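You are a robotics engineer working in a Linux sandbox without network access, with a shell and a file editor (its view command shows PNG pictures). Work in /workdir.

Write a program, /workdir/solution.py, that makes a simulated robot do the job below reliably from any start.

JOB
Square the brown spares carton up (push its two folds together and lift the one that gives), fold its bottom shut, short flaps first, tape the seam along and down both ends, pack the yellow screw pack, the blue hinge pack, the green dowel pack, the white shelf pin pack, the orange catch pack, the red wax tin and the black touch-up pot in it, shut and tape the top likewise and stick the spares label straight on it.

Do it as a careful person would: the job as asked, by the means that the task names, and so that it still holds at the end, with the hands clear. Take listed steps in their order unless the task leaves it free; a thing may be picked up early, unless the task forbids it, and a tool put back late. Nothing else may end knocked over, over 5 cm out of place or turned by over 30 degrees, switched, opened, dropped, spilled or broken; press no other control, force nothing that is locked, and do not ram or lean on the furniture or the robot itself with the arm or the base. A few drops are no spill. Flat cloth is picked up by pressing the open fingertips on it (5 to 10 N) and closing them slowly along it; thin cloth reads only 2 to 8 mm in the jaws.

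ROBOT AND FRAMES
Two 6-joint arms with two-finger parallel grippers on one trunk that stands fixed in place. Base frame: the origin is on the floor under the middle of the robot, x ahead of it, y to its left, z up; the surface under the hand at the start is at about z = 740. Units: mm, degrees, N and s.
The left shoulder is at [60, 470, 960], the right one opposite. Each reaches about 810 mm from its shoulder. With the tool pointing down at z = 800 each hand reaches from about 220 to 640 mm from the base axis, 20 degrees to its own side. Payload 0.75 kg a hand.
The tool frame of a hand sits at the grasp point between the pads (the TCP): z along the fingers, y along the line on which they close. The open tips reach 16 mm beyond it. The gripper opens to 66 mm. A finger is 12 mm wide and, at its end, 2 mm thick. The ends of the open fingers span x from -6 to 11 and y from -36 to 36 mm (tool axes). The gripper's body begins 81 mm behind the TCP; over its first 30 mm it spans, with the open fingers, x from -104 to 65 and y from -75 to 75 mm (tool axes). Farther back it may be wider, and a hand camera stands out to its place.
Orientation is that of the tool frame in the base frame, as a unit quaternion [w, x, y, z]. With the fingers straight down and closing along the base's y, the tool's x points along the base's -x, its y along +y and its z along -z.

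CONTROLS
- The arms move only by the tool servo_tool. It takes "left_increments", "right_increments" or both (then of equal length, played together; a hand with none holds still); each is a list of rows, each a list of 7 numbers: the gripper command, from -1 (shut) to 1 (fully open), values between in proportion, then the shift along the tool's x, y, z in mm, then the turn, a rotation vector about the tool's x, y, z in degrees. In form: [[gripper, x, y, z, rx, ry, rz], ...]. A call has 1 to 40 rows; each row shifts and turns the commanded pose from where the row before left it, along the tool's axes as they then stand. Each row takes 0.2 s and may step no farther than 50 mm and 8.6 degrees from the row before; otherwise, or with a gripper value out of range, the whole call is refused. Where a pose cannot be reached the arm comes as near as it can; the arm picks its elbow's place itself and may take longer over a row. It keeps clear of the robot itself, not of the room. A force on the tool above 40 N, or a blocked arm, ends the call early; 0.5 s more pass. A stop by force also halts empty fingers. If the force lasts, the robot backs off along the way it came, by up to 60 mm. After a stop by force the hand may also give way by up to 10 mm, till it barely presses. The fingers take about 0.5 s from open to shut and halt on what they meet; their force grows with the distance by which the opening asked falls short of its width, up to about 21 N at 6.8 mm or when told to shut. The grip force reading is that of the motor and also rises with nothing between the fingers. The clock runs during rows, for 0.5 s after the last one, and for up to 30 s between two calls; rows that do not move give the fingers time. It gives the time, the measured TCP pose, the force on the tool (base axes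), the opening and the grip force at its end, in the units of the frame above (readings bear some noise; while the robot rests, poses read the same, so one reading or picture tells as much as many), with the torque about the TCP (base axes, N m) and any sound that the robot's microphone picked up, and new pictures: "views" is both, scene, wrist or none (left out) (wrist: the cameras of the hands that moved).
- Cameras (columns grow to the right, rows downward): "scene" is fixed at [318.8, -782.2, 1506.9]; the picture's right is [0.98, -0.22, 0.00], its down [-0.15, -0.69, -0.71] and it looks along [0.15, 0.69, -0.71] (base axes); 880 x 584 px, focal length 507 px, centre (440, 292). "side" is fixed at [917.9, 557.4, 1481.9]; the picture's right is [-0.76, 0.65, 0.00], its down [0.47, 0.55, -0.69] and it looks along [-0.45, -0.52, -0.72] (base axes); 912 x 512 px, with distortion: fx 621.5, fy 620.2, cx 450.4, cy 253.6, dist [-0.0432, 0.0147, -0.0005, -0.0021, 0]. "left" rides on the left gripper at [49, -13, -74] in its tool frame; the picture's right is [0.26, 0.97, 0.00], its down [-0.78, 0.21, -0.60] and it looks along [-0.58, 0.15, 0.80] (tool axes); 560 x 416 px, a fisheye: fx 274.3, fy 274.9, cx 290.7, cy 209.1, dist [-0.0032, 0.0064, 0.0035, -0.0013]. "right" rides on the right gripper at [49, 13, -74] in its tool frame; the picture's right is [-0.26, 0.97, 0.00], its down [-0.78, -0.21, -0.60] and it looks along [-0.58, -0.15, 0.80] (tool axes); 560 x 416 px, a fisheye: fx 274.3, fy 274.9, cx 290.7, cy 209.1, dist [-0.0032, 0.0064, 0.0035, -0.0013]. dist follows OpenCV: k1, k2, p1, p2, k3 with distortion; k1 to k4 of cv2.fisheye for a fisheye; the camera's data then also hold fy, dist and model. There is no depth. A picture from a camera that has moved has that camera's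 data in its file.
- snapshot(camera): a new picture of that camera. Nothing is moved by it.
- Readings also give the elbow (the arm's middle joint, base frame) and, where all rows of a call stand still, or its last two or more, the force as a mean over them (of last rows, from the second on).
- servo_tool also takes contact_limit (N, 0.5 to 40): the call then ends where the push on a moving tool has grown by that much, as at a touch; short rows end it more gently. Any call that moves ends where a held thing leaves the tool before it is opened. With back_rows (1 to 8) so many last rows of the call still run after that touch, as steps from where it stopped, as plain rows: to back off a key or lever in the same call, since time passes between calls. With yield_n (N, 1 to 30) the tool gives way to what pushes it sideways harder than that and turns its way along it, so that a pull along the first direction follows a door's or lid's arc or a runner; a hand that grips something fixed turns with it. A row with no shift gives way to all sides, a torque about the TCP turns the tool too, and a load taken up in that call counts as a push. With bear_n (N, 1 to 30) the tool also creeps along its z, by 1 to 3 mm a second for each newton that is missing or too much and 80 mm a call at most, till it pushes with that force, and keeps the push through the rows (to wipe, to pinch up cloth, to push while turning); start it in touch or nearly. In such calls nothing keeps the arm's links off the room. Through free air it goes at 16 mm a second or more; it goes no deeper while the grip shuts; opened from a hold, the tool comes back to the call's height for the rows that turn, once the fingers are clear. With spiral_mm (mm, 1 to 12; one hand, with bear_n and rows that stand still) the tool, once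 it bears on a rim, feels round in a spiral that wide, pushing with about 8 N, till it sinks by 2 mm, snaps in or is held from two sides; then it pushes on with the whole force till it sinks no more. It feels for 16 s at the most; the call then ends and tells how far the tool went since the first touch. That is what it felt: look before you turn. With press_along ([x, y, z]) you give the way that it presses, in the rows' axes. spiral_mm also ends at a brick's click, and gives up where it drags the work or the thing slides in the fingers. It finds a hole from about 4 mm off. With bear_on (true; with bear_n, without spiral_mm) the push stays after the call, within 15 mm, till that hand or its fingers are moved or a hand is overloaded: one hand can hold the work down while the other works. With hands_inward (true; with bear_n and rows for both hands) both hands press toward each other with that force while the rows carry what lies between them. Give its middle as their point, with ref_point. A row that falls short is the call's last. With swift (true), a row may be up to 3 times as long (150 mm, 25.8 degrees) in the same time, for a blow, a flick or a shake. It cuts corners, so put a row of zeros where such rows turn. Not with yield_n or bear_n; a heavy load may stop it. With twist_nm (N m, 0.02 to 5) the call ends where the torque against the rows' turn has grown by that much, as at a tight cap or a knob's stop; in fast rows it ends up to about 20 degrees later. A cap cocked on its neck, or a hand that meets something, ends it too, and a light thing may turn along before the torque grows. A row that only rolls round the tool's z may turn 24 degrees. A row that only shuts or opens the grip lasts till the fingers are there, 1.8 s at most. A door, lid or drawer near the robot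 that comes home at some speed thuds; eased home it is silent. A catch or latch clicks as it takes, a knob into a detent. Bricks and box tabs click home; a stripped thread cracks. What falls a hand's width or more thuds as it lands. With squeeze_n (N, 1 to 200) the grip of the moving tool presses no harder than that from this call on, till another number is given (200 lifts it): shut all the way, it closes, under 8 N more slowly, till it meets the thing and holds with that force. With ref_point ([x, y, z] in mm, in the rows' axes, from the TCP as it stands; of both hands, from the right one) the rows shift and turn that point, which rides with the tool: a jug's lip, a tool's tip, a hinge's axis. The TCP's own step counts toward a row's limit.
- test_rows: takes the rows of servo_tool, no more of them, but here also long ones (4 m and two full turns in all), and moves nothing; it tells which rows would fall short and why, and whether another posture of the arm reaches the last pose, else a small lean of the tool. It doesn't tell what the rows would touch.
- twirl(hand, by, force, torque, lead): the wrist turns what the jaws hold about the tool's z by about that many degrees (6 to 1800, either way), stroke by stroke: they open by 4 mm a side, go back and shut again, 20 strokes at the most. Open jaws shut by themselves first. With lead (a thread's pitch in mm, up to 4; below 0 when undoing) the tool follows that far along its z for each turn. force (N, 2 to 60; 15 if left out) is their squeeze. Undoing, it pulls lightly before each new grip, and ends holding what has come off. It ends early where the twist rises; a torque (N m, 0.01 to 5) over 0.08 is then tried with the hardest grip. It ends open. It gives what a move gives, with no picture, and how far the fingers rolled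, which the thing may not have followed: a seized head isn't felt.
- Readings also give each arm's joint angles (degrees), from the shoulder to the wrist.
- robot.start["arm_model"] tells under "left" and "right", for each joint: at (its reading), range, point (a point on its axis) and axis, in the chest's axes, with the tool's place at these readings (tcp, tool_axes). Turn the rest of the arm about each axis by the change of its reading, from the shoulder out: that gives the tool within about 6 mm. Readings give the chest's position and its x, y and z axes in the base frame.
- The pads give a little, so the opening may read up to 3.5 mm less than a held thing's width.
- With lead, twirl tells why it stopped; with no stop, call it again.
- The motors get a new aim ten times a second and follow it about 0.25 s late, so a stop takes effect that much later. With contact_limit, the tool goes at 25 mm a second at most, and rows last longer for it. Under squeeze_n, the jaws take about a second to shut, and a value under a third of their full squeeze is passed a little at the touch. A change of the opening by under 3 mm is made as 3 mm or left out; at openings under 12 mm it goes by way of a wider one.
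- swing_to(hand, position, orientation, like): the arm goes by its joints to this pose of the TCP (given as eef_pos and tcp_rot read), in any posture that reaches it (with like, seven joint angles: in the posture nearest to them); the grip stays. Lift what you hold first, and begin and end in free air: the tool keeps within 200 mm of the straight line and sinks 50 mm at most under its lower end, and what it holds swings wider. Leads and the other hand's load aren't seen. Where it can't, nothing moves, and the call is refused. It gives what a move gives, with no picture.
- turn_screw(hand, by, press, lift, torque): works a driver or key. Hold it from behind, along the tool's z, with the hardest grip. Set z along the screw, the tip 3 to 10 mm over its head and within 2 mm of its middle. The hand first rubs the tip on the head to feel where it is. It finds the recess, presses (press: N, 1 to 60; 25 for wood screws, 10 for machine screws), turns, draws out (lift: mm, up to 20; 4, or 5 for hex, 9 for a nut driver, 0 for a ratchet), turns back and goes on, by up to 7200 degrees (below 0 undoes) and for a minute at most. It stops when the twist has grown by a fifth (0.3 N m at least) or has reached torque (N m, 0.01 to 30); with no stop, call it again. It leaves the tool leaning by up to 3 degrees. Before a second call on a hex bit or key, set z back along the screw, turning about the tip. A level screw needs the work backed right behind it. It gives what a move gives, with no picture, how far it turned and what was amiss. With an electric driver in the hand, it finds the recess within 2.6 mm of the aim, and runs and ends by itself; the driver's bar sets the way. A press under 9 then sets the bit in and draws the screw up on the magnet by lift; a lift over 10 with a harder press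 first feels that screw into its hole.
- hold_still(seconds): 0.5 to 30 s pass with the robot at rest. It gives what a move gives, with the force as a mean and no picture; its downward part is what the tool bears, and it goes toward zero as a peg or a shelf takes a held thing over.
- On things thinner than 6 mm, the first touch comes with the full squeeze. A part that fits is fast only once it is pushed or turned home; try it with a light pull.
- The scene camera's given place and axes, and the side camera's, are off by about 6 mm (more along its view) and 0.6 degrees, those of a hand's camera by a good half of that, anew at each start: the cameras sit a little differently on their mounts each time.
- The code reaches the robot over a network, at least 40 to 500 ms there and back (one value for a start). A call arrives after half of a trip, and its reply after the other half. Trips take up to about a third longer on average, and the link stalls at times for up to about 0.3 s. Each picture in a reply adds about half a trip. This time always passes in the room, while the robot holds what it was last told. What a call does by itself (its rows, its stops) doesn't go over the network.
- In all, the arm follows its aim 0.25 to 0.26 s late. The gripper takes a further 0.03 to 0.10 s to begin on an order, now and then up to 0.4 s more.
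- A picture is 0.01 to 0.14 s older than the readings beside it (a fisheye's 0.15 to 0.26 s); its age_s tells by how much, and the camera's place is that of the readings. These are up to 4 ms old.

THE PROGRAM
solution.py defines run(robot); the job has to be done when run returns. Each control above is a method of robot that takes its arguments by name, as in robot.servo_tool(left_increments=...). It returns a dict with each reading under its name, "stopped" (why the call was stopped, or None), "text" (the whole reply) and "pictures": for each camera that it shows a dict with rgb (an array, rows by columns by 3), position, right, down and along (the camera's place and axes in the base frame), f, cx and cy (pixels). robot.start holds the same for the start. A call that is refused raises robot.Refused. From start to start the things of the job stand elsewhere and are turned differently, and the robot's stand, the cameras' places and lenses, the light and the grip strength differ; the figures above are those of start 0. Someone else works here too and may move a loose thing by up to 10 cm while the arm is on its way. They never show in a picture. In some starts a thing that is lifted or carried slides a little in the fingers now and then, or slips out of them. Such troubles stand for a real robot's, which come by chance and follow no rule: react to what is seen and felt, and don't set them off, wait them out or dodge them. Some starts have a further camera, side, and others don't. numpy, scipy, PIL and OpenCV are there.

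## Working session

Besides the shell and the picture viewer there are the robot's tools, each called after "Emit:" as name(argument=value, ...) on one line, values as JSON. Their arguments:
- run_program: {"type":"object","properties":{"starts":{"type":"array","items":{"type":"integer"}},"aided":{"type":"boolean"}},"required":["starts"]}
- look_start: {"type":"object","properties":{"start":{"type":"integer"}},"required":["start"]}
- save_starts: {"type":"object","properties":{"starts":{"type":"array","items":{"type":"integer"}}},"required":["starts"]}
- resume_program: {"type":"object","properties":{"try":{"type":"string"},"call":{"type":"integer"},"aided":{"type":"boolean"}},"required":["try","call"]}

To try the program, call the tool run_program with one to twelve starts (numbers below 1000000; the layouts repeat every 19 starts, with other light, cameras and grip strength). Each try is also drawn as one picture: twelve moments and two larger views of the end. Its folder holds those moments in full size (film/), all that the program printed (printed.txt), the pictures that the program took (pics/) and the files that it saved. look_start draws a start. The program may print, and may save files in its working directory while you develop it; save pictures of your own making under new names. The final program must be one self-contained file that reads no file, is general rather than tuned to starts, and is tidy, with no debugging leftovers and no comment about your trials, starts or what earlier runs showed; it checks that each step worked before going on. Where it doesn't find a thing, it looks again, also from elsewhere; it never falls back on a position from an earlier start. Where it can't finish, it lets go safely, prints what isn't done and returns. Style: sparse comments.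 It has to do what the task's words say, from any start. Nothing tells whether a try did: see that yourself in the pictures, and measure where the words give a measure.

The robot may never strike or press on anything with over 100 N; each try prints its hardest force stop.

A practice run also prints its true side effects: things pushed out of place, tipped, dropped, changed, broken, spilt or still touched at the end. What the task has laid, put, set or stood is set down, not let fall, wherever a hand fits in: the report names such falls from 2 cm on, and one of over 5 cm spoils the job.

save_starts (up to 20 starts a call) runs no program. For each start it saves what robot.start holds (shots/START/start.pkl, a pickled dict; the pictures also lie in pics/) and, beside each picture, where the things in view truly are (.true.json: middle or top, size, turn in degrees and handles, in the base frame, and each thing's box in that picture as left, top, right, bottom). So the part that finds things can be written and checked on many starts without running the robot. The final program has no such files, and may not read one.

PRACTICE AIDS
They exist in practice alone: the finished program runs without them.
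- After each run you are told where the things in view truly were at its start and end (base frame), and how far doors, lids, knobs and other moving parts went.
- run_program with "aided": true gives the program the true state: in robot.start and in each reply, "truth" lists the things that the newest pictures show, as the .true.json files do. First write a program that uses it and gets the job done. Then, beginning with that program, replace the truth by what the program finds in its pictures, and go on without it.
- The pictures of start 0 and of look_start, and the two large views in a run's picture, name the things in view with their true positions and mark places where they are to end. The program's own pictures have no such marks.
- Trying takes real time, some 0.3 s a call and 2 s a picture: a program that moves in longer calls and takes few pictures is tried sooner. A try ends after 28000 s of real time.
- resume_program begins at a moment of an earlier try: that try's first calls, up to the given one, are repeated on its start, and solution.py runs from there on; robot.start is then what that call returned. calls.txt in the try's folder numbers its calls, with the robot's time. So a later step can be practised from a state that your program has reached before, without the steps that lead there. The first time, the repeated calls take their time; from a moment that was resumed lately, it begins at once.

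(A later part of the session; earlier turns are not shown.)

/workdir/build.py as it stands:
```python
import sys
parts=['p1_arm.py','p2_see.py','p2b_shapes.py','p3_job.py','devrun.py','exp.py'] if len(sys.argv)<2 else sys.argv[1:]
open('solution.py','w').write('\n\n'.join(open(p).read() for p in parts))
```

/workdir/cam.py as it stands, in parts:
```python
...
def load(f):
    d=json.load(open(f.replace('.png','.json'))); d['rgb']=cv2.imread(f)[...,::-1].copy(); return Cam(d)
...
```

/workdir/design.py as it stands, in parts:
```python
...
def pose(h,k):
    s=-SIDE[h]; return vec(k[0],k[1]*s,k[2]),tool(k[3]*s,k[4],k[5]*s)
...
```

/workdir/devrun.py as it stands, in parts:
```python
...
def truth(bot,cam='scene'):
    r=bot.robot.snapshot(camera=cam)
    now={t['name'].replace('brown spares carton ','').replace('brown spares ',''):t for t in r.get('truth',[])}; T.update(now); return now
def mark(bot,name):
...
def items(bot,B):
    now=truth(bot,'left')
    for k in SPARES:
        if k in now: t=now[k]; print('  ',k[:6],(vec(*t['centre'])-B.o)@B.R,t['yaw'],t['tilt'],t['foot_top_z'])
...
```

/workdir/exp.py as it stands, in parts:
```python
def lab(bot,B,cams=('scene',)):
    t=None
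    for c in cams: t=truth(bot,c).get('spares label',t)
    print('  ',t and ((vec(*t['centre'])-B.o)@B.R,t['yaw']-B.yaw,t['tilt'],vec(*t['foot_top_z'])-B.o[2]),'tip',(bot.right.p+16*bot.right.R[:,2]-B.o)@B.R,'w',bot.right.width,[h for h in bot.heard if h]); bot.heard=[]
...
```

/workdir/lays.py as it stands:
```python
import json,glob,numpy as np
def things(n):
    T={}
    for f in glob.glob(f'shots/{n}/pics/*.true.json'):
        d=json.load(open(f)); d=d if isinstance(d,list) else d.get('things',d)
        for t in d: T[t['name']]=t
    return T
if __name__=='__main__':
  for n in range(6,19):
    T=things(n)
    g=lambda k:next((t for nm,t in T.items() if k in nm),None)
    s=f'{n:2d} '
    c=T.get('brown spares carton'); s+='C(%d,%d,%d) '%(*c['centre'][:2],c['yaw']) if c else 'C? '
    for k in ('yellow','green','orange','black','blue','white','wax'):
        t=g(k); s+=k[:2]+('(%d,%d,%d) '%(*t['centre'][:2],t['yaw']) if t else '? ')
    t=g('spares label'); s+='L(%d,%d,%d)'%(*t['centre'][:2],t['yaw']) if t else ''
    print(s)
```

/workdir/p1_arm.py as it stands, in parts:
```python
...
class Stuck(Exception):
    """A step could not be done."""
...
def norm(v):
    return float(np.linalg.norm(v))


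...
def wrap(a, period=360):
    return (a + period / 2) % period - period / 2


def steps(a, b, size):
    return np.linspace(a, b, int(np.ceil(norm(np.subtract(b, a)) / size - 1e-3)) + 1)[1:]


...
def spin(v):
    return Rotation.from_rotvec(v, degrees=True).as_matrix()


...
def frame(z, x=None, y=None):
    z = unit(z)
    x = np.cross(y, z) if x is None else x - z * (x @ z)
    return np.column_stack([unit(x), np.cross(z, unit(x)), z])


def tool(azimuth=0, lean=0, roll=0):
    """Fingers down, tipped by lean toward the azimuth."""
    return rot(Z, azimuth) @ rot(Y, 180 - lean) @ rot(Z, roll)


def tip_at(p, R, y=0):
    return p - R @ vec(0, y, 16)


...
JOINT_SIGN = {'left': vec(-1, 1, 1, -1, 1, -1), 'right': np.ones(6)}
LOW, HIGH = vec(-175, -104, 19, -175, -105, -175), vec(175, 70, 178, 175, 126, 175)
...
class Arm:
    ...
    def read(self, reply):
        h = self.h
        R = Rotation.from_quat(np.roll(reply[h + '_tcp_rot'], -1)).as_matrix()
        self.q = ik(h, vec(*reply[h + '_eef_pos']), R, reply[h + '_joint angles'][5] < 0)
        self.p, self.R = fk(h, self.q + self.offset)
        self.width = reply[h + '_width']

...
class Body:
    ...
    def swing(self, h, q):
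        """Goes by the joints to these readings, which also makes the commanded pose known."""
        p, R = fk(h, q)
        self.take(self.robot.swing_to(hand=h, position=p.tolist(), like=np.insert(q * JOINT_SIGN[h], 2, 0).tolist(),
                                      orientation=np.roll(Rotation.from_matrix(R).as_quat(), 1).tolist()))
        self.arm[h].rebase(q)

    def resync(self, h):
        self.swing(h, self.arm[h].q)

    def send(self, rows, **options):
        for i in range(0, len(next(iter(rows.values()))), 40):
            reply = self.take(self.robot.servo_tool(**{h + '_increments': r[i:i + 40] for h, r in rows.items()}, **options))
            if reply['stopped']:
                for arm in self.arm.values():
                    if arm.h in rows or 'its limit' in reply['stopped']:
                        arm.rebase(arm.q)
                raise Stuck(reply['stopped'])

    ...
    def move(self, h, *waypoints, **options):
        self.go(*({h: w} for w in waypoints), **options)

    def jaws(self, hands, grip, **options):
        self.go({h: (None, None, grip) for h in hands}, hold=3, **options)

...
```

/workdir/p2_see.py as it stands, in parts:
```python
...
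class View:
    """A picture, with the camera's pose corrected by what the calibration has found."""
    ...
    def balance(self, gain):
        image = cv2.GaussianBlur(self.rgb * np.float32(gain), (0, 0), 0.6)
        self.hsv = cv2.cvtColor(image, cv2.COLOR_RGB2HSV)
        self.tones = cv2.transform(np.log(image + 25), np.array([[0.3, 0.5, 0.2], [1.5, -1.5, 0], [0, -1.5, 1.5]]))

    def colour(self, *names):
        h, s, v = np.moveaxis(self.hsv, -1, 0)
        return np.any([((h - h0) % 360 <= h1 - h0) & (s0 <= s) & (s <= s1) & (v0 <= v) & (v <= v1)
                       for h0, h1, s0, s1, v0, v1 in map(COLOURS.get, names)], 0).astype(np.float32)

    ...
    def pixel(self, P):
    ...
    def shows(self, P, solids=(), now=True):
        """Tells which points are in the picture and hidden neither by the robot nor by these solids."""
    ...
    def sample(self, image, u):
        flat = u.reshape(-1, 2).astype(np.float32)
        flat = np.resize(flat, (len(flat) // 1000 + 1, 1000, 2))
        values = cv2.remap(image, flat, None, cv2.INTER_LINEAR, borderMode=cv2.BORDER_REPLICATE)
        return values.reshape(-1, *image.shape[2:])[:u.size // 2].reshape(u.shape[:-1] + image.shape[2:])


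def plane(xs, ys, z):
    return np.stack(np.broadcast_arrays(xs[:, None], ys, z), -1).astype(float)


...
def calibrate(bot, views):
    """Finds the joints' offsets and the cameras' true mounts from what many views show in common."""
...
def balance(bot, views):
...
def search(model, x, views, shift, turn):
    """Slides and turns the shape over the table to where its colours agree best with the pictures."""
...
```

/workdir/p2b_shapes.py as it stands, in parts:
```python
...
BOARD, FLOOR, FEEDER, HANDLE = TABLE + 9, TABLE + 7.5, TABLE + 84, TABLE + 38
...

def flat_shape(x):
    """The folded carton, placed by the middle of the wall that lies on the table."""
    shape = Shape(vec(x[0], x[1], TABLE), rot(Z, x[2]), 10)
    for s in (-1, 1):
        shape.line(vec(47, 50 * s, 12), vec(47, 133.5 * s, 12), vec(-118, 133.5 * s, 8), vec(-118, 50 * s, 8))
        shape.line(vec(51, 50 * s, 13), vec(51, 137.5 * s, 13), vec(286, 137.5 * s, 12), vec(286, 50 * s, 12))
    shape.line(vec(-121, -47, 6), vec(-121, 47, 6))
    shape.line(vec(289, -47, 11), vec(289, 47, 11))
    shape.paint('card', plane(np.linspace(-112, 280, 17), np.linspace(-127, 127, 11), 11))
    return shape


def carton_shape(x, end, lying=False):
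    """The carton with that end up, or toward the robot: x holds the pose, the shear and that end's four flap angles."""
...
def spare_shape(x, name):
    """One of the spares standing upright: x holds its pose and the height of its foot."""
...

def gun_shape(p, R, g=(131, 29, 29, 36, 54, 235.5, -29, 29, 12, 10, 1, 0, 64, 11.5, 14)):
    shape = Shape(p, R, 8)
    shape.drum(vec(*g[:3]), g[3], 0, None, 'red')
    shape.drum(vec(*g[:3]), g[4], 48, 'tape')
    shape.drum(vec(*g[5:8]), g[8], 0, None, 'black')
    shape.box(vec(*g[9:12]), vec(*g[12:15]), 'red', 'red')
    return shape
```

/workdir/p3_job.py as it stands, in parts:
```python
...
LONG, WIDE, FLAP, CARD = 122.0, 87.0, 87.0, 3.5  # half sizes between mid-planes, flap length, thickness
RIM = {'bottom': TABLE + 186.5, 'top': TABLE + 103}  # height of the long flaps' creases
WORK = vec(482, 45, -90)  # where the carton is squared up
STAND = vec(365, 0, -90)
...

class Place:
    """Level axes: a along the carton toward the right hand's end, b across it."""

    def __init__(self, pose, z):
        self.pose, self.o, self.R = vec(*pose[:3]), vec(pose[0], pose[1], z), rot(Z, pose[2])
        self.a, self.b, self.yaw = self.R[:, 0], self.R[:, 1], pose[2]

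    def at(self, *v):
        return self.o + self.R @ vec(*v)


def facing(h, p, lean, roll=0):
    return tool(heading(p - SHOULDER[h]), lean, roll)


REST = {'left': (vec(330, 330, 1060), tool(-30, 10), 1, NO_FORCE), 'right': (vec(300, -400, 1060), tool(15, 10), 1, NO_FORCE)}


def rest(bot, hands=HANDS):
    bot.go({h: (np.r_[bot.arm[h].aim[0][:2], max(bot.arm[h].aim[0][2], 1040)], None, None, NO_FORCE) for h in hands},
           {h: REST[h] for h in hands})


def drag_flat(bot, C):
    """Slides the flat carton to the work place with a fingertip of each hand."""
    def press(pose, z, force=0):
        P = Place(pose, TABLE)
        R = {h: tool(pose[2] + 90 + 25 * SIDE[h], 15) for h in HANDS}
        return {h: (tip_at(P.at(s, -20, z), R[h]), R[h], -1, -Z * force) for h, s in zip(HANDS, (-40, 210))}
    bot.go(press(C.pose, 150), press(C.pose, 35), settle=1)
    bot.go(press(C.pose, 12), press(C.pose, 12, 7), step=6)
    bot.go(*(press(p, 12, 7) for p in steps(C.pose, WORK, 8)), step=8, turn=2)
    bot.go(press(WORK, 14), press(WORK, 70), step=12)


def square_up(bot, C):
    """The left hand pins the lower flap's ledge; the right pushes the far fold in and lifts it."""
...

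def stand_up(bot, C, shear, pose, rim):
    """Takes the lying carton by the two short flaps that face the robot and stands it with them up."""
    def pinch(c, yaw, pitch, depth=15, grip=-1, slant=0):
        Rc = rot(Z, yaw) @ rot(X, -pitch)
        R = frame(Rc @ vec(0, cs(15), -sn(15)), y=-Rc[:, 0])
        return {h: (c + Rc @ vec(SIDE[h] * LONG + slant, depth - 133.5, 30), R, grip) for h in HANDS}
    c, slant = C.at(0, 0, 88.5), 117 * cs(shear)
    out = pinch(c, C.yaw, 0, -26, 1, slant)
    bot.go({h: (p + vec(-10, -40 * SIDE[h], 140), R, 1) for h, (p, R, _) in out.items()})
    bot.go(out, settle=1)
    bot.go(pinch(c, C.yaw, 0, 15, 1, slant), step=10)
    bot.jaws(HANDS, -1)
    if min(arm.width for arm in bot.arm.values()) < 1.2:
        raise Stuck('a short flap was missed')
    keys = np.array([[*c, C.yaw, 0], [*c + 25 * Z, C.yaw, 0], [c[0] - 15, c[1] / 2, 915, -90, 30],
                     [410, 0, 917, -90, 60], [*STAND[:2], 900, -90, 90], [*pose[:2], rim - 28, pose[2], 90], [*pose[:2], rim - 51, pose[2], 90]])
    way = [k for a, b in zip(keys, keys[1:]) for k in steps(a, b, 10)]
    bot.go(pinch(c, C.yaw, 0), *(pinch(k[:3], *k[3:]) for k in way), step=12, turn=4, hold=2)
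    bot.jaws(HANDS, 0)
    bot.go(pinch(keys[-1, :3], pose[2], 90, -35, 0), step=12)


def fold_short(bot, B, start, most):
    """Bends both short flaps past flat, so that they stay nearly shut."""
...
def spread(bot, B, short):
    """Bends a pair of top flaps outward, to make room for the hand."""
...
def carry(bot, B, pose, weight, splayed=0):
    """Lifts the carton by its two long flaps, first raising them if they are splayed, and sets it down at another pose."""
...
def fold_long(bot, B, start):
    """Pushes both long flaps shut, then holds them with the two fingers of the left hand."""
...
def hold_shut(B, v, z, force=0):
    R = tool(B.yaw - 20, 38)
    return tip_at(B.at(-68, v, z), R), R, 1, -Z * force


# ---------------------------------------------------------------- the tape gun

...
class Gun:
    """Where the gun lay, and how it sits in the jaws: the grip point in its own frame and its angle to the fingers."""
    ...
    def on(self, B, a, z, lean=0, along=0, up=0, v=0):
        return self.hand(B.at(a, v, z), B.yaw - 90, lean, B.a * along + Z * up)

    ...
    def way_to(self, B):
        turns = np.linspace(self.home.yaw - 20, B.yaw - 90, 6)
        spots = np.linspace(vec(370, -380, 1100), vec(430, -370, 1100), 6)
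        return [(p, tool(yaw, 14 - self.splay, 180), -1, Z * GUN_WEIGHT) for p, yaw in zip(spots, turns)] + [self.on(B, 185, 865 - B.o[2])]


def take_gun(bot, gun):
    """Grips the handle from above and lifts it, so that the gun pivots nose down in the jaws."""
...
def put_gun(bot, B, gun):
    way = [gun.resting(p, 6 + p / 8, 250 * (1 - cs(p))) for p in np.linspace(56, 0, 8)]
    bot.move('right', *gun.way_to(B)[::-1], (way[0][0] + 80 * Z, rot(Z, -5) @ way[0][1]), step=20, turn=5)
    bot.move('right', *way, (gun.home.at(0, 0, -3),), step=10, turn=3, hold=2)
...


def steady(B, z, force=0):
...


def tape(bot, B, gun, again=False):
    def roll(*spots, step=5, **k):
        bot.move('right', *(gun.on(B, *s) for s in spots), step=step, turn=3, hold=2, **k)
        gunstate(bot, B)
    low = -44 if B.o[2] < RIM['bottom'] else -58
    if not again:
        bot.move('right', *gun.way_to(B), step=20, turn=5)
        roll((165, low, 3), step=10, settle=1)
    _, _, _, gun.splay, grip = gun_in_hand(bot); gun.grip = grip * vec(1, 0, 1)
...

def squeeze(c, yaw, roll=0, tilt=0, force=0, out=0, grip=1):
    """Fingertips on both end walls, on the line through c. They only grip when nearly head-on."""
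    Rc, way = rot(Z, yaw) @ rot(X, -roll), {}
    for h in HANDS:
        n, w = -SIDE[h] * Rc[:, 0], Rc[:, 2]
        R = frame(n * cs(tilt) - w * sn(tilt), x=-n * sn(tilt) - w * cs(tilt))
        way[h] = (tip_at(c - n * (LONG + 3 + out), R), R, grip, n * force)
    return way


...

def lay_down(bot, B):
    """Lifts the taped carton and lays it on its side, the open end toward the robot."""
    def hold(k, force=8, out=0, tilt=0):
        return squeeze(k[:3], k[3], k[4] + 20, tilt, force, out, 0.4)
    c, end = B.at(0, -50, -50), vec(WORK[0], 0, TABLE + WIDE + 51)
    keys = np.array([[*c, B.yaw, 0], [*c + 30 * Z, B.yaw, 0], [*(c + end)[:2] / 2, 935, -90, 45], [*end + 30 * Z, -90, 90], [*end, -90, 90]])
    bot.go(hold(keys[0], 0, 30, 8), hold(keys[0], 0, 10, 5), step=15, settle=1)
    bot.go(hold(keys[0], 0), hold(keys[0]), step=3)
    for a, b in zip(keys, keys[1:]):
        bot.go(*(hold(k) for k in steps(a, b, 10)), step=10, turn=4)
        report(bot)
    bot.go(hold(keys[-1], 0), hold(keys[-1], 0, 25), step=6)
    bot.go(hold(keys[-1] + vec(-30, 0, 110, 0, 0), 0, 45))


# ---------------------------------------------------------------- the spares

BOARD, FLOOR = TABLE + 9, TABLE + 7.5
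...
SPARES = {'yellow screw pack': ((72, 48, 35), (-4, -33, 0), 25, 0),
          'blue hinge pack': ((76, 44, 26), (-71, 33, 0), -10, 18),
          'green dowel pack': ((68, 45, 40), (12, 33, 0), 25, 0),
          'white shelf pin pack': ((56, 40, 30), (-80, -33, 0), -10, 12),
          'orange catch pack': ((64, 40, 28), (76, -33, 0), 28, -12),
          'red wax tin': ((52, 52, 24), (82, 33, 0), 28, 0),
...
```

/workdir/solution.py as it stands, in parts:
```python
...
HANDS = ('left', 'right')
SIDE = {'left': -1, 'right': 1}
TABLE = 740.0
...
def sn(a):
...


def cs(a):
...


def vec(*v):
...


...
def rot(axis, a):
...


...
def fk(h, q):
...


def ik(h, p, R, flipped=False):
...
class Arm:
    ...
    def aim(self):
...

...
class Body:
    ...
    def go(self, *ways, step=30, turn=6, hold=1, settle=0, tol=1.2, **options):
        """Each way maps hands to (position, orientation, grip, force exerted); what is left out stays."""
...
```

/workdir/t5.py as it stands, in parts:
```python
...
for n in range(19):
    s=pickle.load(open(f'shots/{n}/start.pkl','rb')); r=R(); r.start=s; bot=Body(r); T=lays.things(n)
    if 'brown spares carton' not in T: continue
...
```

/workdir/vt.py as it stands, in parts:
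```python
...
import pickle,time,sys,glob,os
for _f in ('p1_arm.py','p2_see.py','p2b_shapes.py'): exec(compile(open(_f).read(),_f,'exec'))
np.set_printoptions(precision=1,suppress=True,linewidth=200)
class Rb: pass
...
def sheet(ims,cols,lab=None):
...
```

View /workdir/v/a.png

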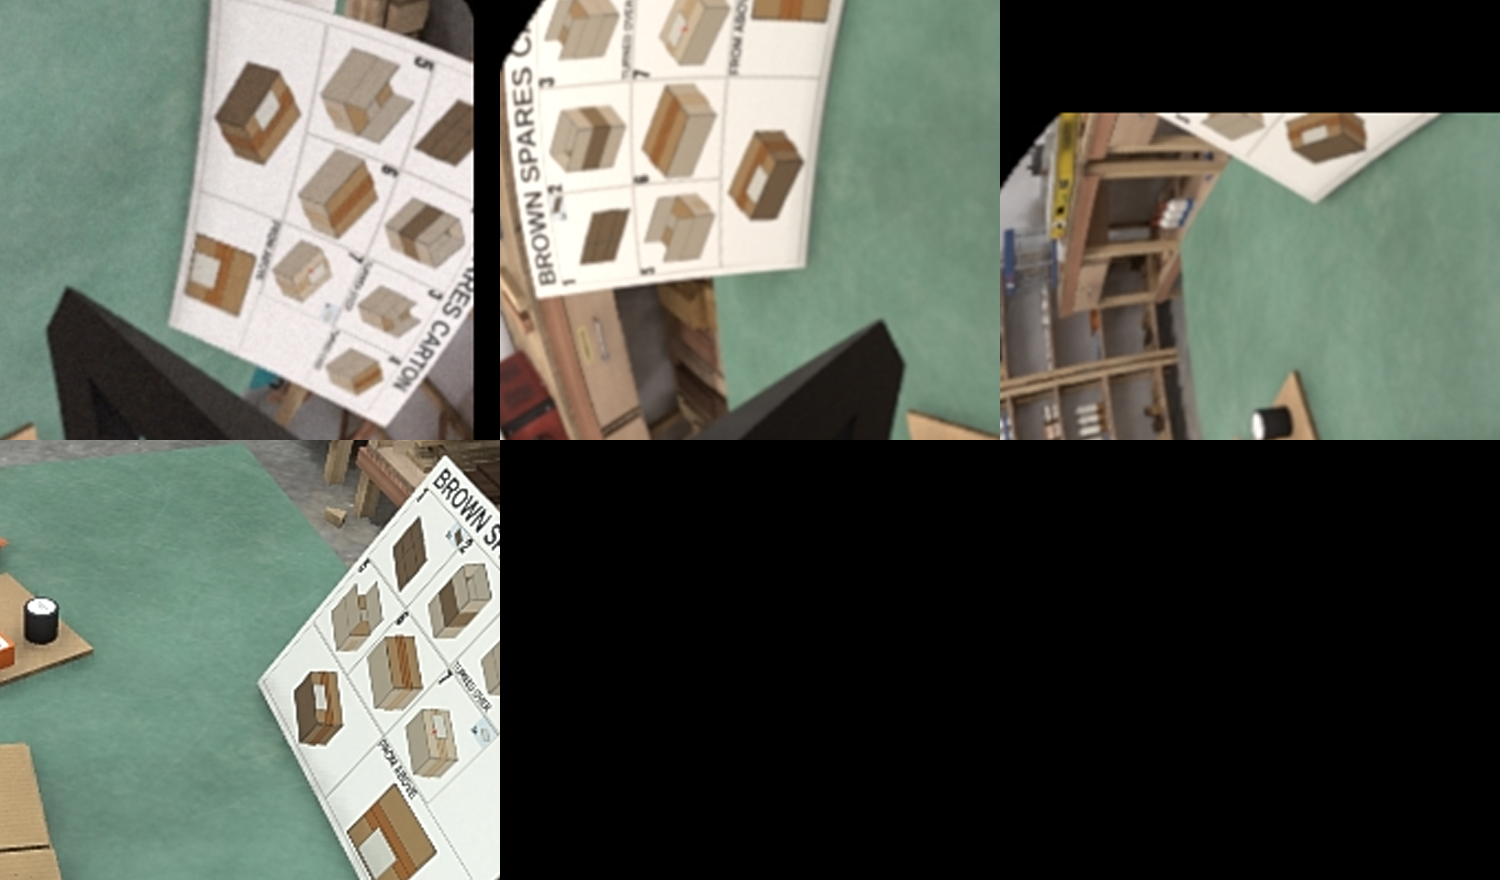

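```bash
cd /workdir; cp p3_job.py old/p3_job_v1.py; cp devrun.py old/devrun_v1.py; python - <<'EOF'
s=open('p2b_shapes.py').read()
s=s.replace('''def flat_shape(x):''','''class Place:
    """Level axes: a along a thing (a carton's toward the right hand's end), b across it."""

    def __init__(self, pose, z):
        self.pose, self.o, self.R = vec(*pose[:3]), vec(pose[0], pose[1], z), rot(Z, pose[2])
        self.a, self.b, self.yaw = self.R[:, 0], self.R[:, 1], pose[2]

    def at(self, *v):
        return self.o + self.R @ vec(*v)


class Carton(Place):
    """Flap angles run from 0 (straight) to 90 (shut): the left and right short flap, the near and far long one."""

    def __init__(self, pose, end, short=0, long=0, lying=False):
        super().__init__(pose, TABLE if lying else RIM[end])
        self.x = vec(*pose) if len(pose) > 3 else vec(*pose, 90, short, short, long, long)
        self.end, self.lying, self.shear, self.short, self.long = end, lying, self.x[3], self.x[4:6], self.x[6:]


def flat_shape(x):''')
s=s.replace('g=(131, 29, 29, 36, 54, 235.5, -29, 29, 12, 10, 1, 0, 64, 11.5, 14)','g=(131, 29, 25, 37.7, 54.6, 236, -30, 29.5, 12, 8, 0, 0, 64, 11.5, 14)')
open('p2b_shapes.py','w').write(s)
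EOF
cat > p2c_look.py <<'EOF'
# ---------------------------------------------------------------- looking

NO_FORCE = np.zeros(3)
# poses of the left hand for the calibration (position, azimuth, lean, roll); the right hand mirrors them
TOUR = ((320, 390, 1050, -50, 40, 20), (480, 480, 960, -110, 50, -100), (290, 500, 1080, -60, 40, -120), (280, 230, 940, 40, 10, 130),
        (510, 190, 940, 60, 30, 70), (380, -50, 970, -20, 55, 110), (550, -20, 920, -40, 40, -30), (490, 70, 930, -110, 30, 150),
        (340, -140, 970, -110, 55, -90), (260, 70, 1000, -80, 60, -110))
REST = {'left': (vec(330, 400, 1060), tool(-30, 10), 1, NO_FORCE), 'right': (vec(300, -440, 1060), tool(15, 10), 1, NO_FORCE)}


def shoot(bot, cameras):
    return [View(bot, name, bot.robot.snapshot(camera=name)['pictures'][name]) for name in cameras]


def withdraw(bot, posts=REST):
    """Raises the hands clear of the work and takes them to these waypoints."""
    bot.go({h: (np.r_[bot.arm[h].aim[0][:2], max(bot.arm[h].aim[0][2], min(posts[h][0][2], 1050))], None, None, NO_FORCE) for h in posts},
           posts, step=40, turn=8, hold=2)


def get_bearings(bot):
    for h in HANDS:
        bot.resync(h)
    views = []
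    for shift in (0, -20):
        withdraw(bot)
        views += shoot(bot, [name for name in bot.mount if name not in HANDS])
        for h in HANDS:
            for x, y, z, azimuth, lean, roll in TOUR:
                s = -SIDE[h]
                bot.move(h, (vec(x, y * s, z - shift), tool(azimuth * s, lean + shift / 4, roll * s), 1), step=45, turn=8, hold=3)
                views += shoot(bot, [h])
            withdraw(bot, {h: REST[h]})
        balance(bot, views)
        agreed = calibrate(bot, views)
        bot.fixed = [name for name in bot.mount if name not in HANDS and agreed[name] > 25]
        for arm in bot.arm.values():
            arm.p, arm.R = fk(arm.h, arm.q + arm.offset)
        if min(agreed[h] for h in HANDS) > 300:
            return
    raise Stuck('the cameras could not be calibrated')


def lookout(target, azimuth, tilt, far):
    R = tool(azimuth + 180, tilt - 20)
    return target + far * rot(Z, azimuth) @ vec(sn(tilt), 0, cs(tilt)) - R @ vec(49, 0, -74), R, 1, NO_FORCE


def around(target, hands=HANDS):
    return [{h: lookout(target, 15 - (85 + turn) * SIDE[h], tilt, 460) for h in hands} for turn, tilt in ((0, 50), (30, 35))]


def above(h, target, far=330):
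    return [{h: lookout(target, 180 + turn * SIDE[h], 25, far + more)} for turn, more in ((20, 0), (60, 70))]


def find(bot, what, model, guess, spread, posts, cameras=()):
    """Looks for a thing near where it should be, then farther off, then from elsewhere."""
    for post in posts:
        if post:
            withdraw(bot, post)
        views = shoot(bot, [*{*post, *cameras}, *bot.fixed])
        for shift, turn in ((24, 6), (150, 42)):
            x, agree = search(model, guess, views, shift, turn * (spread[2] > 0))
            x, sharp = fit(model, x, spread, views)
            if sharp > 0.45:
                return x
    raise Stuck(f'the {what} was not found')


def see_flat(bot, pose):
    return Place(find(bot, 'flat carton', flat_shape, pose, (10, 10, 5), around(Place(pose, TABLE).at(84, 0, 20))), TABLE)


def see_carton(bot, C, hands=HANDS):
    x = find(bot, 'carton', lambda x: carton_shape(x, C.end, C.lying), C.x, (12, 12, 5, 5, 15, 15, 15, 15),
             around(C.o + Z * (70 if C.lying else -30), hands), HANDS)
    return Carton(x, C.end, lying=C.lying)


def see_label(bot, L):
    return Place(find(bot, 'label', label_shape, (*L.pose, FEEDER), (6, 6, 8, 0), above('right', L.o, 280)), FEEDER)


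def see_gun(bot, G):
    return Place(find(bot, 'tape gun', lambda x: gun_shape(vec(x[0], x[1], HANDLE), rot(Z, x[2])), G.pose, (8, 8, 5),
                      above('right', G.at(90, 0, 0))), HANDLE)


def see_spare(bot, name, P, posts):
    return Place(find(bot, name, lambda x: spare_shape(x, name), (*P.pose, P.o[2]), (6, 6, 8 * ('pack' in name), 0), posts, ['left']), P.o[2])


def table_edge(views):
    xs = np.arange(180, 330, 3)
    P = plane(xs, np.arange(-200, 60, 10), TABLE)
    green = sum(v.sample(v.colour('table'), v.pixel(P)) * v.shows(P) for v in views) > 0.5
    return xs[np.argmax(green.mean(1) > 0.5)]
EOF
python - <<'EOF'
s=open('/workdir/p3_job.py').read()
a=s.index('def drag_flat')
s='''# ---------------------------------------------------------------- handling the carton

'''+s[a:]
s=s.replace('def drag_flat(bot, C):','def drag_flat(bot, C, goal):').replace('steps(C.pose, WORK, 8)','steps(C.pose, goal, 8)').replace('press(WORK, 14), press(WORK, 70)','press(goal, 14), press(goal, 70)').replace('to the work place with','with')
s=s.replace('def stand_up(bot, C, shear, pose, rim):','def stand_up(bot, C, pose):')
s=s.replace('c, slant = C.at(0, 0, 88.5), 117 * cs(shear)','c, slant, rim = C.at(-WIDE * cs(C.shear), 0, 88.5), 117 * cs(C.shear), RIM[C.end]').replace('[*STAND[:2], 900, -90, 90]','[*pose[:2], 900, -90, 90]')
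import re
s=re.sub(r'\n +report\(bot[^\n]*','',s); s=re.sub(r'\n +gunstate\([^\n]*','',s); s=re.sub(r'\n +mark\([^\n]*','',s); s=re.sub(r'\n +print\([^\n]*','',s)
s=s.replace("vec(WORK[0], 0, TABLE + WIDE + 51)","vec(*pose[:2], TABLE + WIDE + 51)").replace('def lay_down(bot, B):','def lay_down(bot, B, pose):')
a,b=s.index('def squeeze('),s.index('# ---------------------------------------------------------------- the spares')
sq=s[a:b]; s=s[:a]
t=s.index('# ---------------------------------------------------------------- the tape gun')
s=s[:t]+sq+s[t:]
a=s.index('def tape(')
s=s[:a]+'''def see_grip(bot, gun):
    """Measures how the gun sits in the jaws."""
    def model(x):
        G = bot.right.R @ rot(Y, 180 + x[2] - 270) @ rot(Z, 180)
        G = G @ rot(Z, x[3])
        return gun_shape(bot.right.p - G @ vec(x[0], 0, x[1]), G)
    x, sharp = fit(model, (gun.grip[0], gun.grip[2], gun.splay, 0), (5, 4, 5, 4), shoot(bot, ['right', *bot.fixed]))
    gun.grip, gun.splay = vec(x[0], 0, x[1]), x[2]


def tape(bot, B, gun):
    """Starts the tape on the far end wall, rolls it along the seam and cuts it on the near one. Corners are taken in the air."""
    def roll(*spots, step=5, **options):
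        bot.move('right', *(gun.on(B, *s) for s in spots), step=step, turn=3, hold=2, **options)
    low = -44 if B.end == 'top' else -58
    bot.move('right', *gun.way_to(B), step=20, turn=5)
    roll((165, low, 3), step=10, settle=1)
    see_grip(bot, gun)
    roll((150, low, 3), step=10, settle=1)
    a, free = 136, bot.right.width
    gun.splay -= 3
    roll((a, low, 3), (a, low, 3, -3))
    while bot.right.width < free + 1.3 and a > 116:
        a -= 4
        roll((a, low, 3, -3))
    see_grip(bot, gun)
    roll((a, -30, 4, -3, 1), (a, -12, 5, -3, 1))
    roll((140, -10, 3), (144, 8, 0))
    roll((136, 25, -3), (112, 25, -6))
    roll((112, 14, -6), (112, 14, -6, 0, -7))
    roll((100, 14, -6, -1.2, -7), (0, 14, -6, -1.2, -7))
    bot.move('left', hold_shut(B, 0, 4), hold_shut(B, 0, 50), (B.at(-100, 200, 110),))
    roll((-85, 14, -6, -1.2, -7))
    bot.move('left', (B.at(-20, 200, 110), steady(B, 0)[1], -1), steady(B, 50))
    bot.move('left', steady(B, 3), steady(B, 3, 12), step=8)
    roll((-106, 14, -6, -1.2, -7))
    roll((-112, 14, -6, 0, -2), (-116, 24, -6))
    roll((-130, 24, 20), (-140, 18, 40))
    roll((-150, 4, 54), (-154, -24, 54))
    roll((-134, -18, 54), (-134, -18, 54, 3))
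    roll((-134, -30, 54, 3, -1))
    roll((-134, low - 3, 54, 3, -1))
    roll((-134, low - 3, 45, 3, 0))
    roll((-134, low - 3, 35, 2, 0))
    roll((-165, low + 2, 30))
    bot.move('left', steady(B, 3), steady(B, 70), (B.at(-20, 200, 110),), REST['left'])
    bot.move('right', gun.on(B, -170, 45, 5), gun.on(B, -20, 45, 0, v=-60), gun.on(B, 170, 45, 0, v=-130), step=20, turn=5)


# ---------------------------------------------------------------- the spares and the label

# place in the carton, low things where the short flaps dip in; lean of the hand; grip off the middle
BERTHS = {'yellow screw pack': ((-4, -33, 0), 25, 0), 'blue hinge pack': ((-71, 33, 0), -10, 18),
          'green dowel pack': ((12, 33, 0), 25, 0), 'white shelf pin pack': ((-80, -33, 0), -10, 12),
          'orange catch pack': ((76, -33, 0), 28, -12), 'red wax tin': ((82, 33, 0), 28, 0),
          'black touch-up pot': ((-4, -30, 35), 25, 0)}


def pack(bot, B, name, P):
    """Takes one of the spares from about the place P and sets it down in the carton."""
    (length, width, height), ((a, b, z), lean, off) = SPARES[name][0], BERTHS[name]
    hold = vec(off, 0, height - 1)

    def grasp(P):
        G = rot(Z, (-90 if length == width else -90 + wrap(P.yaw + 90, 180)) + 180 * (lean < 0))
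        return P.o + G @ hold, G @ tool(0, lean)
    p, R = grasp(P)
    p, R = grasp(see_spare(bot, name, P, [{'left': (p - 165 * R[:, 2], R, 1)}, *above('left', P.o)]))
    bot.move('left', (p + 45 * Z, R), settle=2)
    bot.move('left', (p, R), step=12, settle=1, tol=2)
    bot.jaws(['left'], -1, squeeze_n=12)
    if abs(bot.left.width - width + 1) > 5:
        raise Stuck(f'the {name} was missed')
    high = np.r_[p[:2], 918 + height], R
    cant = 0 if z else 16 * np.sign(b)
    G = B.R @ rot(X, cant)
    q, R = B.at(a, b, FLOOR - B.o[2] + z + 2 + width / 2 * abs(sn(cant))) + G @ hold, G @ tool(0, lean)
    over = np.r_[(q - B.R @ vec(a / 4, b / 3, 0))[:2], 918 + height], R
    bot.move('left', (p + 30 * Z,), high, over, step=20)
    bot.move('left', (q + 45 * Z, R), step=15, settle=2)
    bot.move('left', (q, R), step=8, settle=1)
    bot.jaws(['left'], min(1, (width + 12) / 33 - 1))
    bot.move('left', (q - R[:, 2] * 25,), over, step=20)


def nip(P, x, z=0, grip=-1, y=0):
    """The right hand reaching in low, one finger over the other."""
    R = frame(P.a * cs(30) - Z * sn(30), x=-P.b)
    return tip_at(P.at(x, y, z), R), R, grip


def dab(P, x, y, z, force=0):
    R = tool(P.yaw - 90, 20)
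    return tip_at(P.at(x, y, z), R), R, -1, -Z * force


def take_label(bot, L):
    """Nips the end that stands out of the feeder and peels the label off; the wrist has to flip over for that."""
    bot.move('right', (L.at(-75, 0, 95), tool(0, 15, 90), 0))
    bot.swing('right', ik('right', *nip(L, -75, 65)[:2], True) - bot.right.offset)
    bot.move('right', nip(L, -75, 6, 0), step=15, settle=2)
    bot.move('right', nip(L, -44, 0, 0), step=6, settle=2)
    bot.jaws(['right'], -1)
    bot.move('right', nip(L, -46, 10), nip(L, -50, 40), step=4)
    bot.move('right', nip(L, -50, 65), step=10)


def lay_label(bot, L, P):
    """The label hangs from the fingers: its free end lands first, and the left hand pins it while the right lets go."""
    bot.move('right', nip(L, -50, 100, y=20), nip(L, -50, 120, y=120), nip(P, -30, 110, y=-200), nip(P, -15, 95), step=15, settle=2)
    for x, z in ((-15, 75), (-22, 60), (-30, 45), (-38, 28), (-43, 12), (-44, 6)):
        bot.move('right', nip(P, x, z), step=5, settle=1)
    bot.move('left', dab(P, 0, 190, 110), dab(P, 20, 30, 70), dab(P, 20, 0, 15), settle=1)
    bot.move('left', dab(P, 20, 0, 1), dab(P, 20, 0, 1, 6), step=4)
    bot.move('right', nip(P, -44, 11, -0.55), hold=4)
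    bot.move('right', nip(P, -66, 11, -0.55), nip(P, -80, 14, -0.55), step=3)
    bot.move('right', nip(P, -80, 70, -0.55), nip(P, -30, 100, y=-200), step=15)
    bot.move('left', dab(P, 20, 0, 1), dab(P, 20, 0, 15), step=6)


def press_label(bot, P):
    """Dabs the label down all over; wiping would drag the carton along."""
    for y, way in ((-9, -1), (9, 1), (27, -1), (-27, 1)):
        bot.move('left', *(dab(P, x * way, y, *at) for x in np.linspace(-48, 48, 6) for at in ((12,), (1, 3), (1, 6), (1, 3), (12,))), step=20)
'''
open('/workdir/p3_job.py','w').write(s)
EOF
grep -n "def \|report\|print" p3_job.py | grep -v "    def" | tr '\n' ' '
```

```text
3:def drag_flat(bot, C, goal): 15:def square_up(bot, C): 40:def stand_up(bot, C, pose): 62:def fold_short(bot, B, start, most): 80:def spread(bot, B, short): 97:def carry(bot, B, pose, weight, splayed=0): 121:def fold_long(bot, B, start): 148:def hold_shut(B, v, z, force=0): 153:def squeeze(c, yaw, roll=0, tilt=0, force=0, out=0, grip=1): 163:def slide(bot, B, pose): 177:def lay_down(bot, B, pose): 230:def take_gun(bot, gun): 243:def put_gun(bot, B, gun): 251:def steady(B, z, force=0): 256:def see_grip(bot, gun): 266:def tape(bot, B, gun): 314:def pack(bot, B, name, P): 341:def nip(P, x, z=0, grip=-1, y=0): 347:def dab(P, x, y, z, force=0): 352:def take_label(bot, L): 363:def lay_label(bot, L, P): 376:def press_label(bot, P): 
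```

```bash
cd /workdir; python - <<'EOF'
s=open('/workdir/p3_job.py').read()
s=s.replace('''        G = bot.right.R @ rot(Y, 180 + x[2] - 270) @ rot(Z, 180)
        G = G @ rot(Z, x[3])
''','''        G = bot.right.R @ frame(vec(cs(x[2]), 0, -sn(x[2])), y=-Y) @ rot(Z, x[3])
''')
open('/workdir/p3_job.py','w').write(s)
EOF
cat > p4_run.py <<'EOF'
# ---------------------------------------------------------------- the job

WORK = vec(482, 45, -90)  # where both hands reach the flat carton's folds


def near(P, pose, mm, degrees):
    return norm(P.pose[:2] - pose[:2]) < mm and abs(P.yaw - pose[2]) < degrees


class Job:
    def __init__(self, robot):
        self.bot = Body(robot)

    def see(self, pose=None, end=None, short=None, long=None, lying=False, hands=HANDS):
        """Looks at the carton, expecting it as it was but for what is given."""
        C = self.carton
        flaps = [old if new is None else [new] * 2 for old, new in ((C.short, short), (C.long, long))]
        x = np.r_[C.pose if pose is None else pose, 90, flaps[0], flaps[1]]
        self.carton = see_carton(self.bot, Carton(x, end or C.end, lying=lying), hands)
        return self.carton

    def look_around(self):
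        get_bearings(self.bot)
        self.label = see_label(self.bot, Place((480, -495, 0), FEEDER))
        self.gun = Place((*self.label.at(-91, 118, 0)[:2], self.label.yaw + 2), HANDLE)

    def square(self):
        bot, C = self.bot, see_flat(self.bot, (430, 40, -90))
        for _ in range(3):
            if not near(C, WORK, 9, 3):
                drag_flat(bot, C, WORK)
                C = see_flat(bot, WORK)
        square_up(bot, C)
        self.carton = Carton((*C.o[:2], C.yaw), 'bottom', lying=True)
        self.see(lying=True)
        self.inset = X * max(0, table_edge(shoot(bot, [*HANDS, *bot.fixed])) - 255)
        self.taping = vec(358, -125, -29) + self.inset
        self.taping[1] += max(0, 230 - (Place(self.taping, TABLE).at(LONG, -WIDE, 0) - self.label.o) @ self.label.b)

    def stand(self):
        pose = vec(365, 0, -90) + self.inset
        stand_up(self.bot, self.carton, pose)
        self.see(pose)

    def short_flaps(self):
        top = self.carton.end == 'top'
        fold_short(self.bot, self.carton, -49 * top, 133 if top else 138)
        self.see(short=84)

    def to_taping(self):
        top = self.carton.end == 'top'
        carry(self.bot, self.carton, self.taping, 8 if top else 1.3, 50 * top)
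        self.see(self.taping)

    def long_flaps(self):
        fold_long(self.bot, self.carton, -45 * (self.carton.end == 'top'))
        self.see(short=90, long=90, hands=['right'])

    def tape(self):
        bot = self.bot
        self.gun = see_gun(bot, self.gun)
        gun = Gun(self.gun, bot.right)
        take_gun(bot, gun)
        tape(bot, self.carton, gun)
        put_gun(bot, self.carton, gun)
        self.see()

    def slide(self):
        pose = vec(385, 0, -90) + self.inset
        slide(self.bot, self.carton, pose)
        self.see(pose)

    def lay_down(self):
        pose = vec(WORK[0], 0, -90)
        lay_down(self.bot, self.carton, pose)
        self.see(pose, 'top', 0, 0, lying=True)

    def stand_again(self):
        pose = vec(360, -25, -90) + self.inset
        stand_up(self.bot, self.carton, pose)
        self.see(pose)

    def spread(self):
        spread(self.bot, self.carton, True)
        self.see(short=-48)
        spread(self.bot, self.carton, False)
        self.see(long=-48)

    def pack(self):
        bot = self.bot
        places = see_spares(bot)
        for name, P in places.items():
            pack(bot, self.carton, name, P)
        self.see()

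    def stick(self):
        bot = self.bot
        L = see_label(bot, self.label)
        P = Place((*self.carton.at(0, 40, 0)[:2], self.carton.yaw), RIM['top'] + 2)
        take_label(bot, L)
        shoot(bot, ['right', *bot.fixed])
        lay_label(bot, L, P)
        press_label(bot, P)
        bot.swing('right', ik('right', *REST['right'][:2]) - bot.right.offset)
        self.see()

    def finish(self):
        withdraw(self.bot)


STEPS = ['look_around', 'square', 'stand', 'short_flaps', 'to_taping', 'long_flaps', 'tape', 'slide', 'lay_down', 'stand_again',
         'spread', 'pack', 'short_flaps', 'to_taping', 'long_flaps', 'tape', 'stick', 'finish']
EOF
cat >> p2c_look.py <<'EOF'


def see_spares(bot):
    views = []
    for post in (*above('left', vec(440, 320, BOARD), 400), ):
        withdraw(bot, post)
        views += shoot(bot, ['left'])
    views += shoot(bot, bot.fixed)
    return {name: locate_spare(name, views) for name in SPARES}


def locate_spare(name, views):
    x, agree = search(lambda x: spare_shape(x, name), (440, 320, -90, BOARD), views, 250, 90 * ('pack' in name))
    return Place(x, BOARD)
EOF
cat > build.py <<'EOF'
import sys
parts=['p1_arm.py','p2_see.py','p2b_shapes.py','p2c_look.py','p3_job.py','p4_run.py']+(['devrun.py','exp.py'] if len(sys.argv)<2 else [])
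open('solution.py','w').write('\n\n'.join(open(p).read() for p in parts))
EOF
cat > dry.py <<'EOF'
"dry.py LAYOUTS [noise]: kinematic stand-in; prints joint margins and clearances per step (worst over layouts)"
import pickle,sys,os,numpy as np,lays,traceback
for _f in ['p1_arm.py','p2_see.py','p2b_shapes.py','p2c_look.py','p3_job.py','p4_run.py']: exec(compile(open(_f).read(),_f,'exec'))
np.set_printoptions(precision=0,suppress=True,linewidth=200)
BODY=np.array([(x,y,z) for x in(-20,20) for y in(-75,-37,0,37,75) for z in(-70,-97)]+[(62,y,z) for y in(-25,25) for z in(-66,-88)]+[(x,y,z) for x in(-110,-70) for y in(-21,21) for z in(-95,-132)]+[(42*cs(a),42*sn(a),z) for a in range(0,360,45) for z in(-110,-170,-235)],float)
def fingers(w): return np.array([(x*(6+.38*d),s*(w/2+2+.38*d),16-d) for d in(0,15,30,45,64) for x in(-1,0,1) for s in(-1,1)])
def dist(P,o):
    v=(P-o[0])@rot(Z,o[2]); d=np.abs(v)-o[1] if o[3]=='b' else np.c_[np.hypot(v[:,0],v[:,1])-o[1][0],np.abs(v[:,2])-o[1][2]]
    return (np.linalg.norm(np.maximum(d,0),axis=1)+np.minimum(d.max(1),0)).min()
class Fake:
    class Refused(Exception): pass
    def __init__(s,n):
        s.start=pickle.load(open(f'shots/{n}/start.pkl','rb')); s.pose={h:[vec(*s.start[h+'_eef_pos']),Rotation.from_quat(np.roll(s.start[h+'_tcp_rot'],-1)).as_matrix()] for h in HANDS}; s.t=s.n=s.pics=0; s.fl={h:False for h in HANDS}; s.w=3; s.g={h:66 for h in HANDS}; s.log={}
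        s.T=T={**lays.things(0),**lays.things(n)}; t=T['spares label']; s.L=L=Place((*t['centre'][:2],t['yaw']+90),FEEDER); s.G=G=Place((*L.at(-91,118,0)[:2],L.yaw+2),HANDLE)
        s.obs={'plat':(vec(0,0,500),vec(170,900,333),0,'b'),'roll':(G.at(131,29,0),vec(55,55,29),0,'c'),'nose':(G.at(205,-20,0),vec(42,22,30),G.yaw,'b'),'handle':(G.at(8,0,0),vec(64,12,14),G.yaw,'b'),'feeder':(L.at(28,0,-40),vec(60,59,38),L.yaw,'b'),'sheet':(vec(790,30,850),vec(100,220,130),0,'b'),'table':(vec(600,0,700),vec(385,900,40),0,'b')}
        for k in SPARES: t=T[k]; s.obs[k.split()[0]]=(vec(*t['centre']),vec(*t['size'])/2,t['yaw'],'b' if 'pack' in k else 'c')
    def rep(s):
        r={'t':s.t,'stopped':None}; s.n+=1
        for h,(p,R) in s.pose.items():
            q=ik(h,p,R,s.fl[h]); r.update({h+'_eef_pos':p,h+'_tcp_rot':np.roll(Rotation.from_matrix(R).as_quat(),1),h+'_joint angles':np.insert(q*JOINT_SIGN[h],2,0),h+'_width':s.w})
        return r
    def note(s,k,v): s.log[k]=min(s.log.get(k,999),v)
    def servo_tool(s,**k):
        for i in range(max(len(k.get(h+'_increments',[])) for h in HANDS)):
            PP=[]
            for h in HANDS:
                r=k[h+'_increments'][i] if h+'_increments' in k else None
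                if r:
                    assert norm(r[1:4])<50 and norm(r[4:])<8.6,(h,r)
                    p,R=s.pose[h]; s.pose[h]=[p+R@r[1:4],R@spin(r[4:])]; s.g[h]=33*(r[0]+1)
                p,R=s.pose[h]; B=p+BODY@R.T; P=np.vstack([B,p+fingers(s.g[h])@R.T]); PP.append(P)
                if r:
                    q=ik(h,p,R,s.fl[h]); m=np.r_[np.minimum(q-LOW,HIGH-q)]; s.note(h[0]+'q%d'%(m.argmin()+1),m.min()*2); s.note(h[0]+'sing',abs(q[4])*1.5)
                    for name,o in s.obs.items(): s.note(h[0]+':'+name,dist(B if name=='table' else P,o))
            s.note('hands',cdist(*PP).min()); s.t+=0.2
        s.t+=0.5; return s.rep()
    def swing_to(s,hand,position,orientation,like): s.pose[hand]=[vec(*position),Rotation.from_quat(np.roll(orientation,-1)).as_matrix()]; s.fl[hand]=like[5]<0; return s.rep()
    def hold_still(s,seconds): s.t+=seconds; return s.rep()
def shoot(bot,cams): F.pics+=len(cams); return []
def balance(*a): pass
def calibrate(bot,v): return {k:999 for k in bot.mount}
def table_edge(v): return EDGE
def see_grip(bot,gun): pass
def locate_spare(name,v): t=F.T[name]; return Place((*t['centre'][:2],t['yaw']),BOARD)
def find(bot,what,model,guess,spread,posts,cameras=(),**k):
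    for post in posts[:1+ALT]+posts[:ALT]:
        if post: withdraw(bot,post)
    F.pics+=4; x=vec(*guess); F.w=22 if what=='tape gun' else 3
    if what in SPARES: F.w=SPARES[what][0][1]; F.obs.pop(what.split()[0],0)
    elif what=='label': x[:3]=F.L.pose
    elif what=='flat carton' and x[0]!=WORK[0]: t=F.T['brown spares carton']; x[:3]=*t['centre'][:2],t['yaw']
    elif 'carton' in what: x[:3]+=rng.uniform(-1,1,3)*NOISE*vec(1,1,.3)*(.4 if 'flat' in what else 1)
    return x
NOISE=float(sys.argv[2]); ALT=int(os.environ.get('ALT',0)); W={}
for n in eval(sys.argv[1]):
    rng=np.random.default_rng(n); EDGE=(220,255,293)[n%3]; F=Fake(n); job=Job(F)
    for i,name in enumerate(STEPS):
        F.log={}
        try: getattr(job,name)()
        except (Stuck,AssertionError) as e: print(n,EDGE,i,name,e,[(f.name,f.lineno) for f in traceback.extract_tb(e.__traceback__) if 'p3' in f.filename or 'p2c' in f.filename][:2]); break
        for k,v in F.log.items(): W.setdefault((i,name),{}).setdefault(k,[]).append((round(v),n))
    print(n,'t%.0f calls%d pics%d'%(F.t,F.n,F.pics),end='; ')
print()
for s,d in W.items(): print(*s,*['%s=%d@%d'%(k,*min(v)) for k,v in d.items() if min(v)[0]<16])
EOF
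export OMP_NUM_THREADS=1; time python dry.py "range(0,6)" 8
```

```text
0 220 0 look_around ('left', [1.0, 7.086357235673472, -13.733940217786607, -16.412840504998996, -0.10807814037452958, -4.078935738276077, 7.951987875465944]) [('get_bearings', 31)]
0 t22 calls8 pics7; 1 255 0 look_around ('right', [1.0, -0.7809348512487577, 1.0359484747825278, -53.62958709230911, -3.563582029248582, -2.420798550742009, 0.008807782178253306]) [('get_bearings', 26), ('withdraw', 17)]
1 t0 calls2 pics0; 2 293 0 look_around ('left', [1.0, 7.086357235673472, -13.733940217786607, -16.412840504998996, -0.10807814037452958, -4.078935738276077, 7.951987875465944]) [('get_bearings', 31)]
2 t22 calls8 pics7; 3 220 0 look_around ('left', [1.0, 7.086357235673472, -13.733940217786607, -16.412840504998996, -0.10807814037452958, -4.078935738276077, 7.951987875465944]) [('get_bearings', 31)]
3 t22 calls8 pics7; 4 255 0 look_around ('left', [1.0, 7.086357235673472, -13.733940217786607, -16.412840504998996, -0.10807814037452958, -4.078935738276077, 7.951987875465944]) [('get_bearings', 31)]
4 t22 calls8 pics7; 5 293 0 look_around ('right', [1.0, 0.4937265601504231, -0.9594808377935786, -51.06327252695457, -5.6626162273918395, -3.543023557676899, 0.006436741588102742]) [('get_bearings', 26), ('withdraw', 17)]
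5 t0 calls2 pics0; 
real	0m1.561s
user	0m1.194s
sys	0m0.175s
```

```bash
cd /workdir; sed -i 's/posts, step=40, turn=8, hold=2)/posts, hold=2)/; s/, 1), step=45, turn=8, hold=3)/, 1), hold=3)/' p2c_look.py; export OMP_NUM_THREADS=1; time python dry.py "range(0,6)" 8
```

```text
0 t1198 calls385 pics153; 1 t1181 calls382 pics153; 2 t1188 calls384 pics153; 3 t1188 calls381 pics153; 4 t1190 calls381 pics153; 5 t1193 calls384 pics153; 
0 look_around
1 square l:table=-9@0 r:roll=-18@4
2 stand
3 short_flaps
4 to_taping rq5=8@5
5 long_flaps rq5=10@5
6 tape rq5=9@5 r:handle=-12@0 rq6=9@3
7 slide rq5=15@5
8 lay_down r:roll=8@2
9 stand_again
10 spread lq2=15@5
11 pack l:plat=7@4 l:sheet=5@3 l:green=8@3 l:white=13@1 l:black=15@0 lq2=4@5
12 short_flaps
13 to_taping
14 long_flaps
15 tape r:handle=-12@0 rq6=9@3
16 stick r:feeder=12@0 hands=4@5
17 finish
real	0m50.084s
user	0m49.390s
sys	0m0.066s
```

```bash
cd /workdir; python - <<'EOF'
exec(open('vt.py').read())
import lays
ims=[]
for n in range(19):
    s=pickle.load(open(f'shots/{n}/start.pkl','rb')); r=Rb(); r.start=s; bot=Body(r); T=lays.things(n)
    vs=[View(bot,k,s['pictures'][k]) for k in('side','scene')]
    P=plane(np.arange(720,190,-3.),np.arange(480,-620,-3.),TABLE+8); im=np.zeros(P.shape,np.uint8)
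    for v in vs[::-1]:
        m=v.shows(P); im[m]=v.sample(v.rgb,v.pixel(P))[m][:,::-1]
    px=lambda p:(int((480-p[1])/3),int((720-p[0])/3))
    W=Place((482,45,-90),0); cv2.polylines(im,[np.array([px(W.at(a,b,0)) for a,b in((-121,-137),(289,-137),(289,137),(-121,137))])],True,(255,0,255),1)
    t=T['spares label']; L=Place((*t['centre'][:2],t['yaw']+90),0); cv2.circle(im,px(L.at(40,147,0)),18,(0,255,255),1); cv2.circle(im,px(W.at(299,-30,0)),2,(0,0,255),-1)
    ims.append(im)
sheet(ims,4,range(19))
EOF
```

```text
(no output)
```

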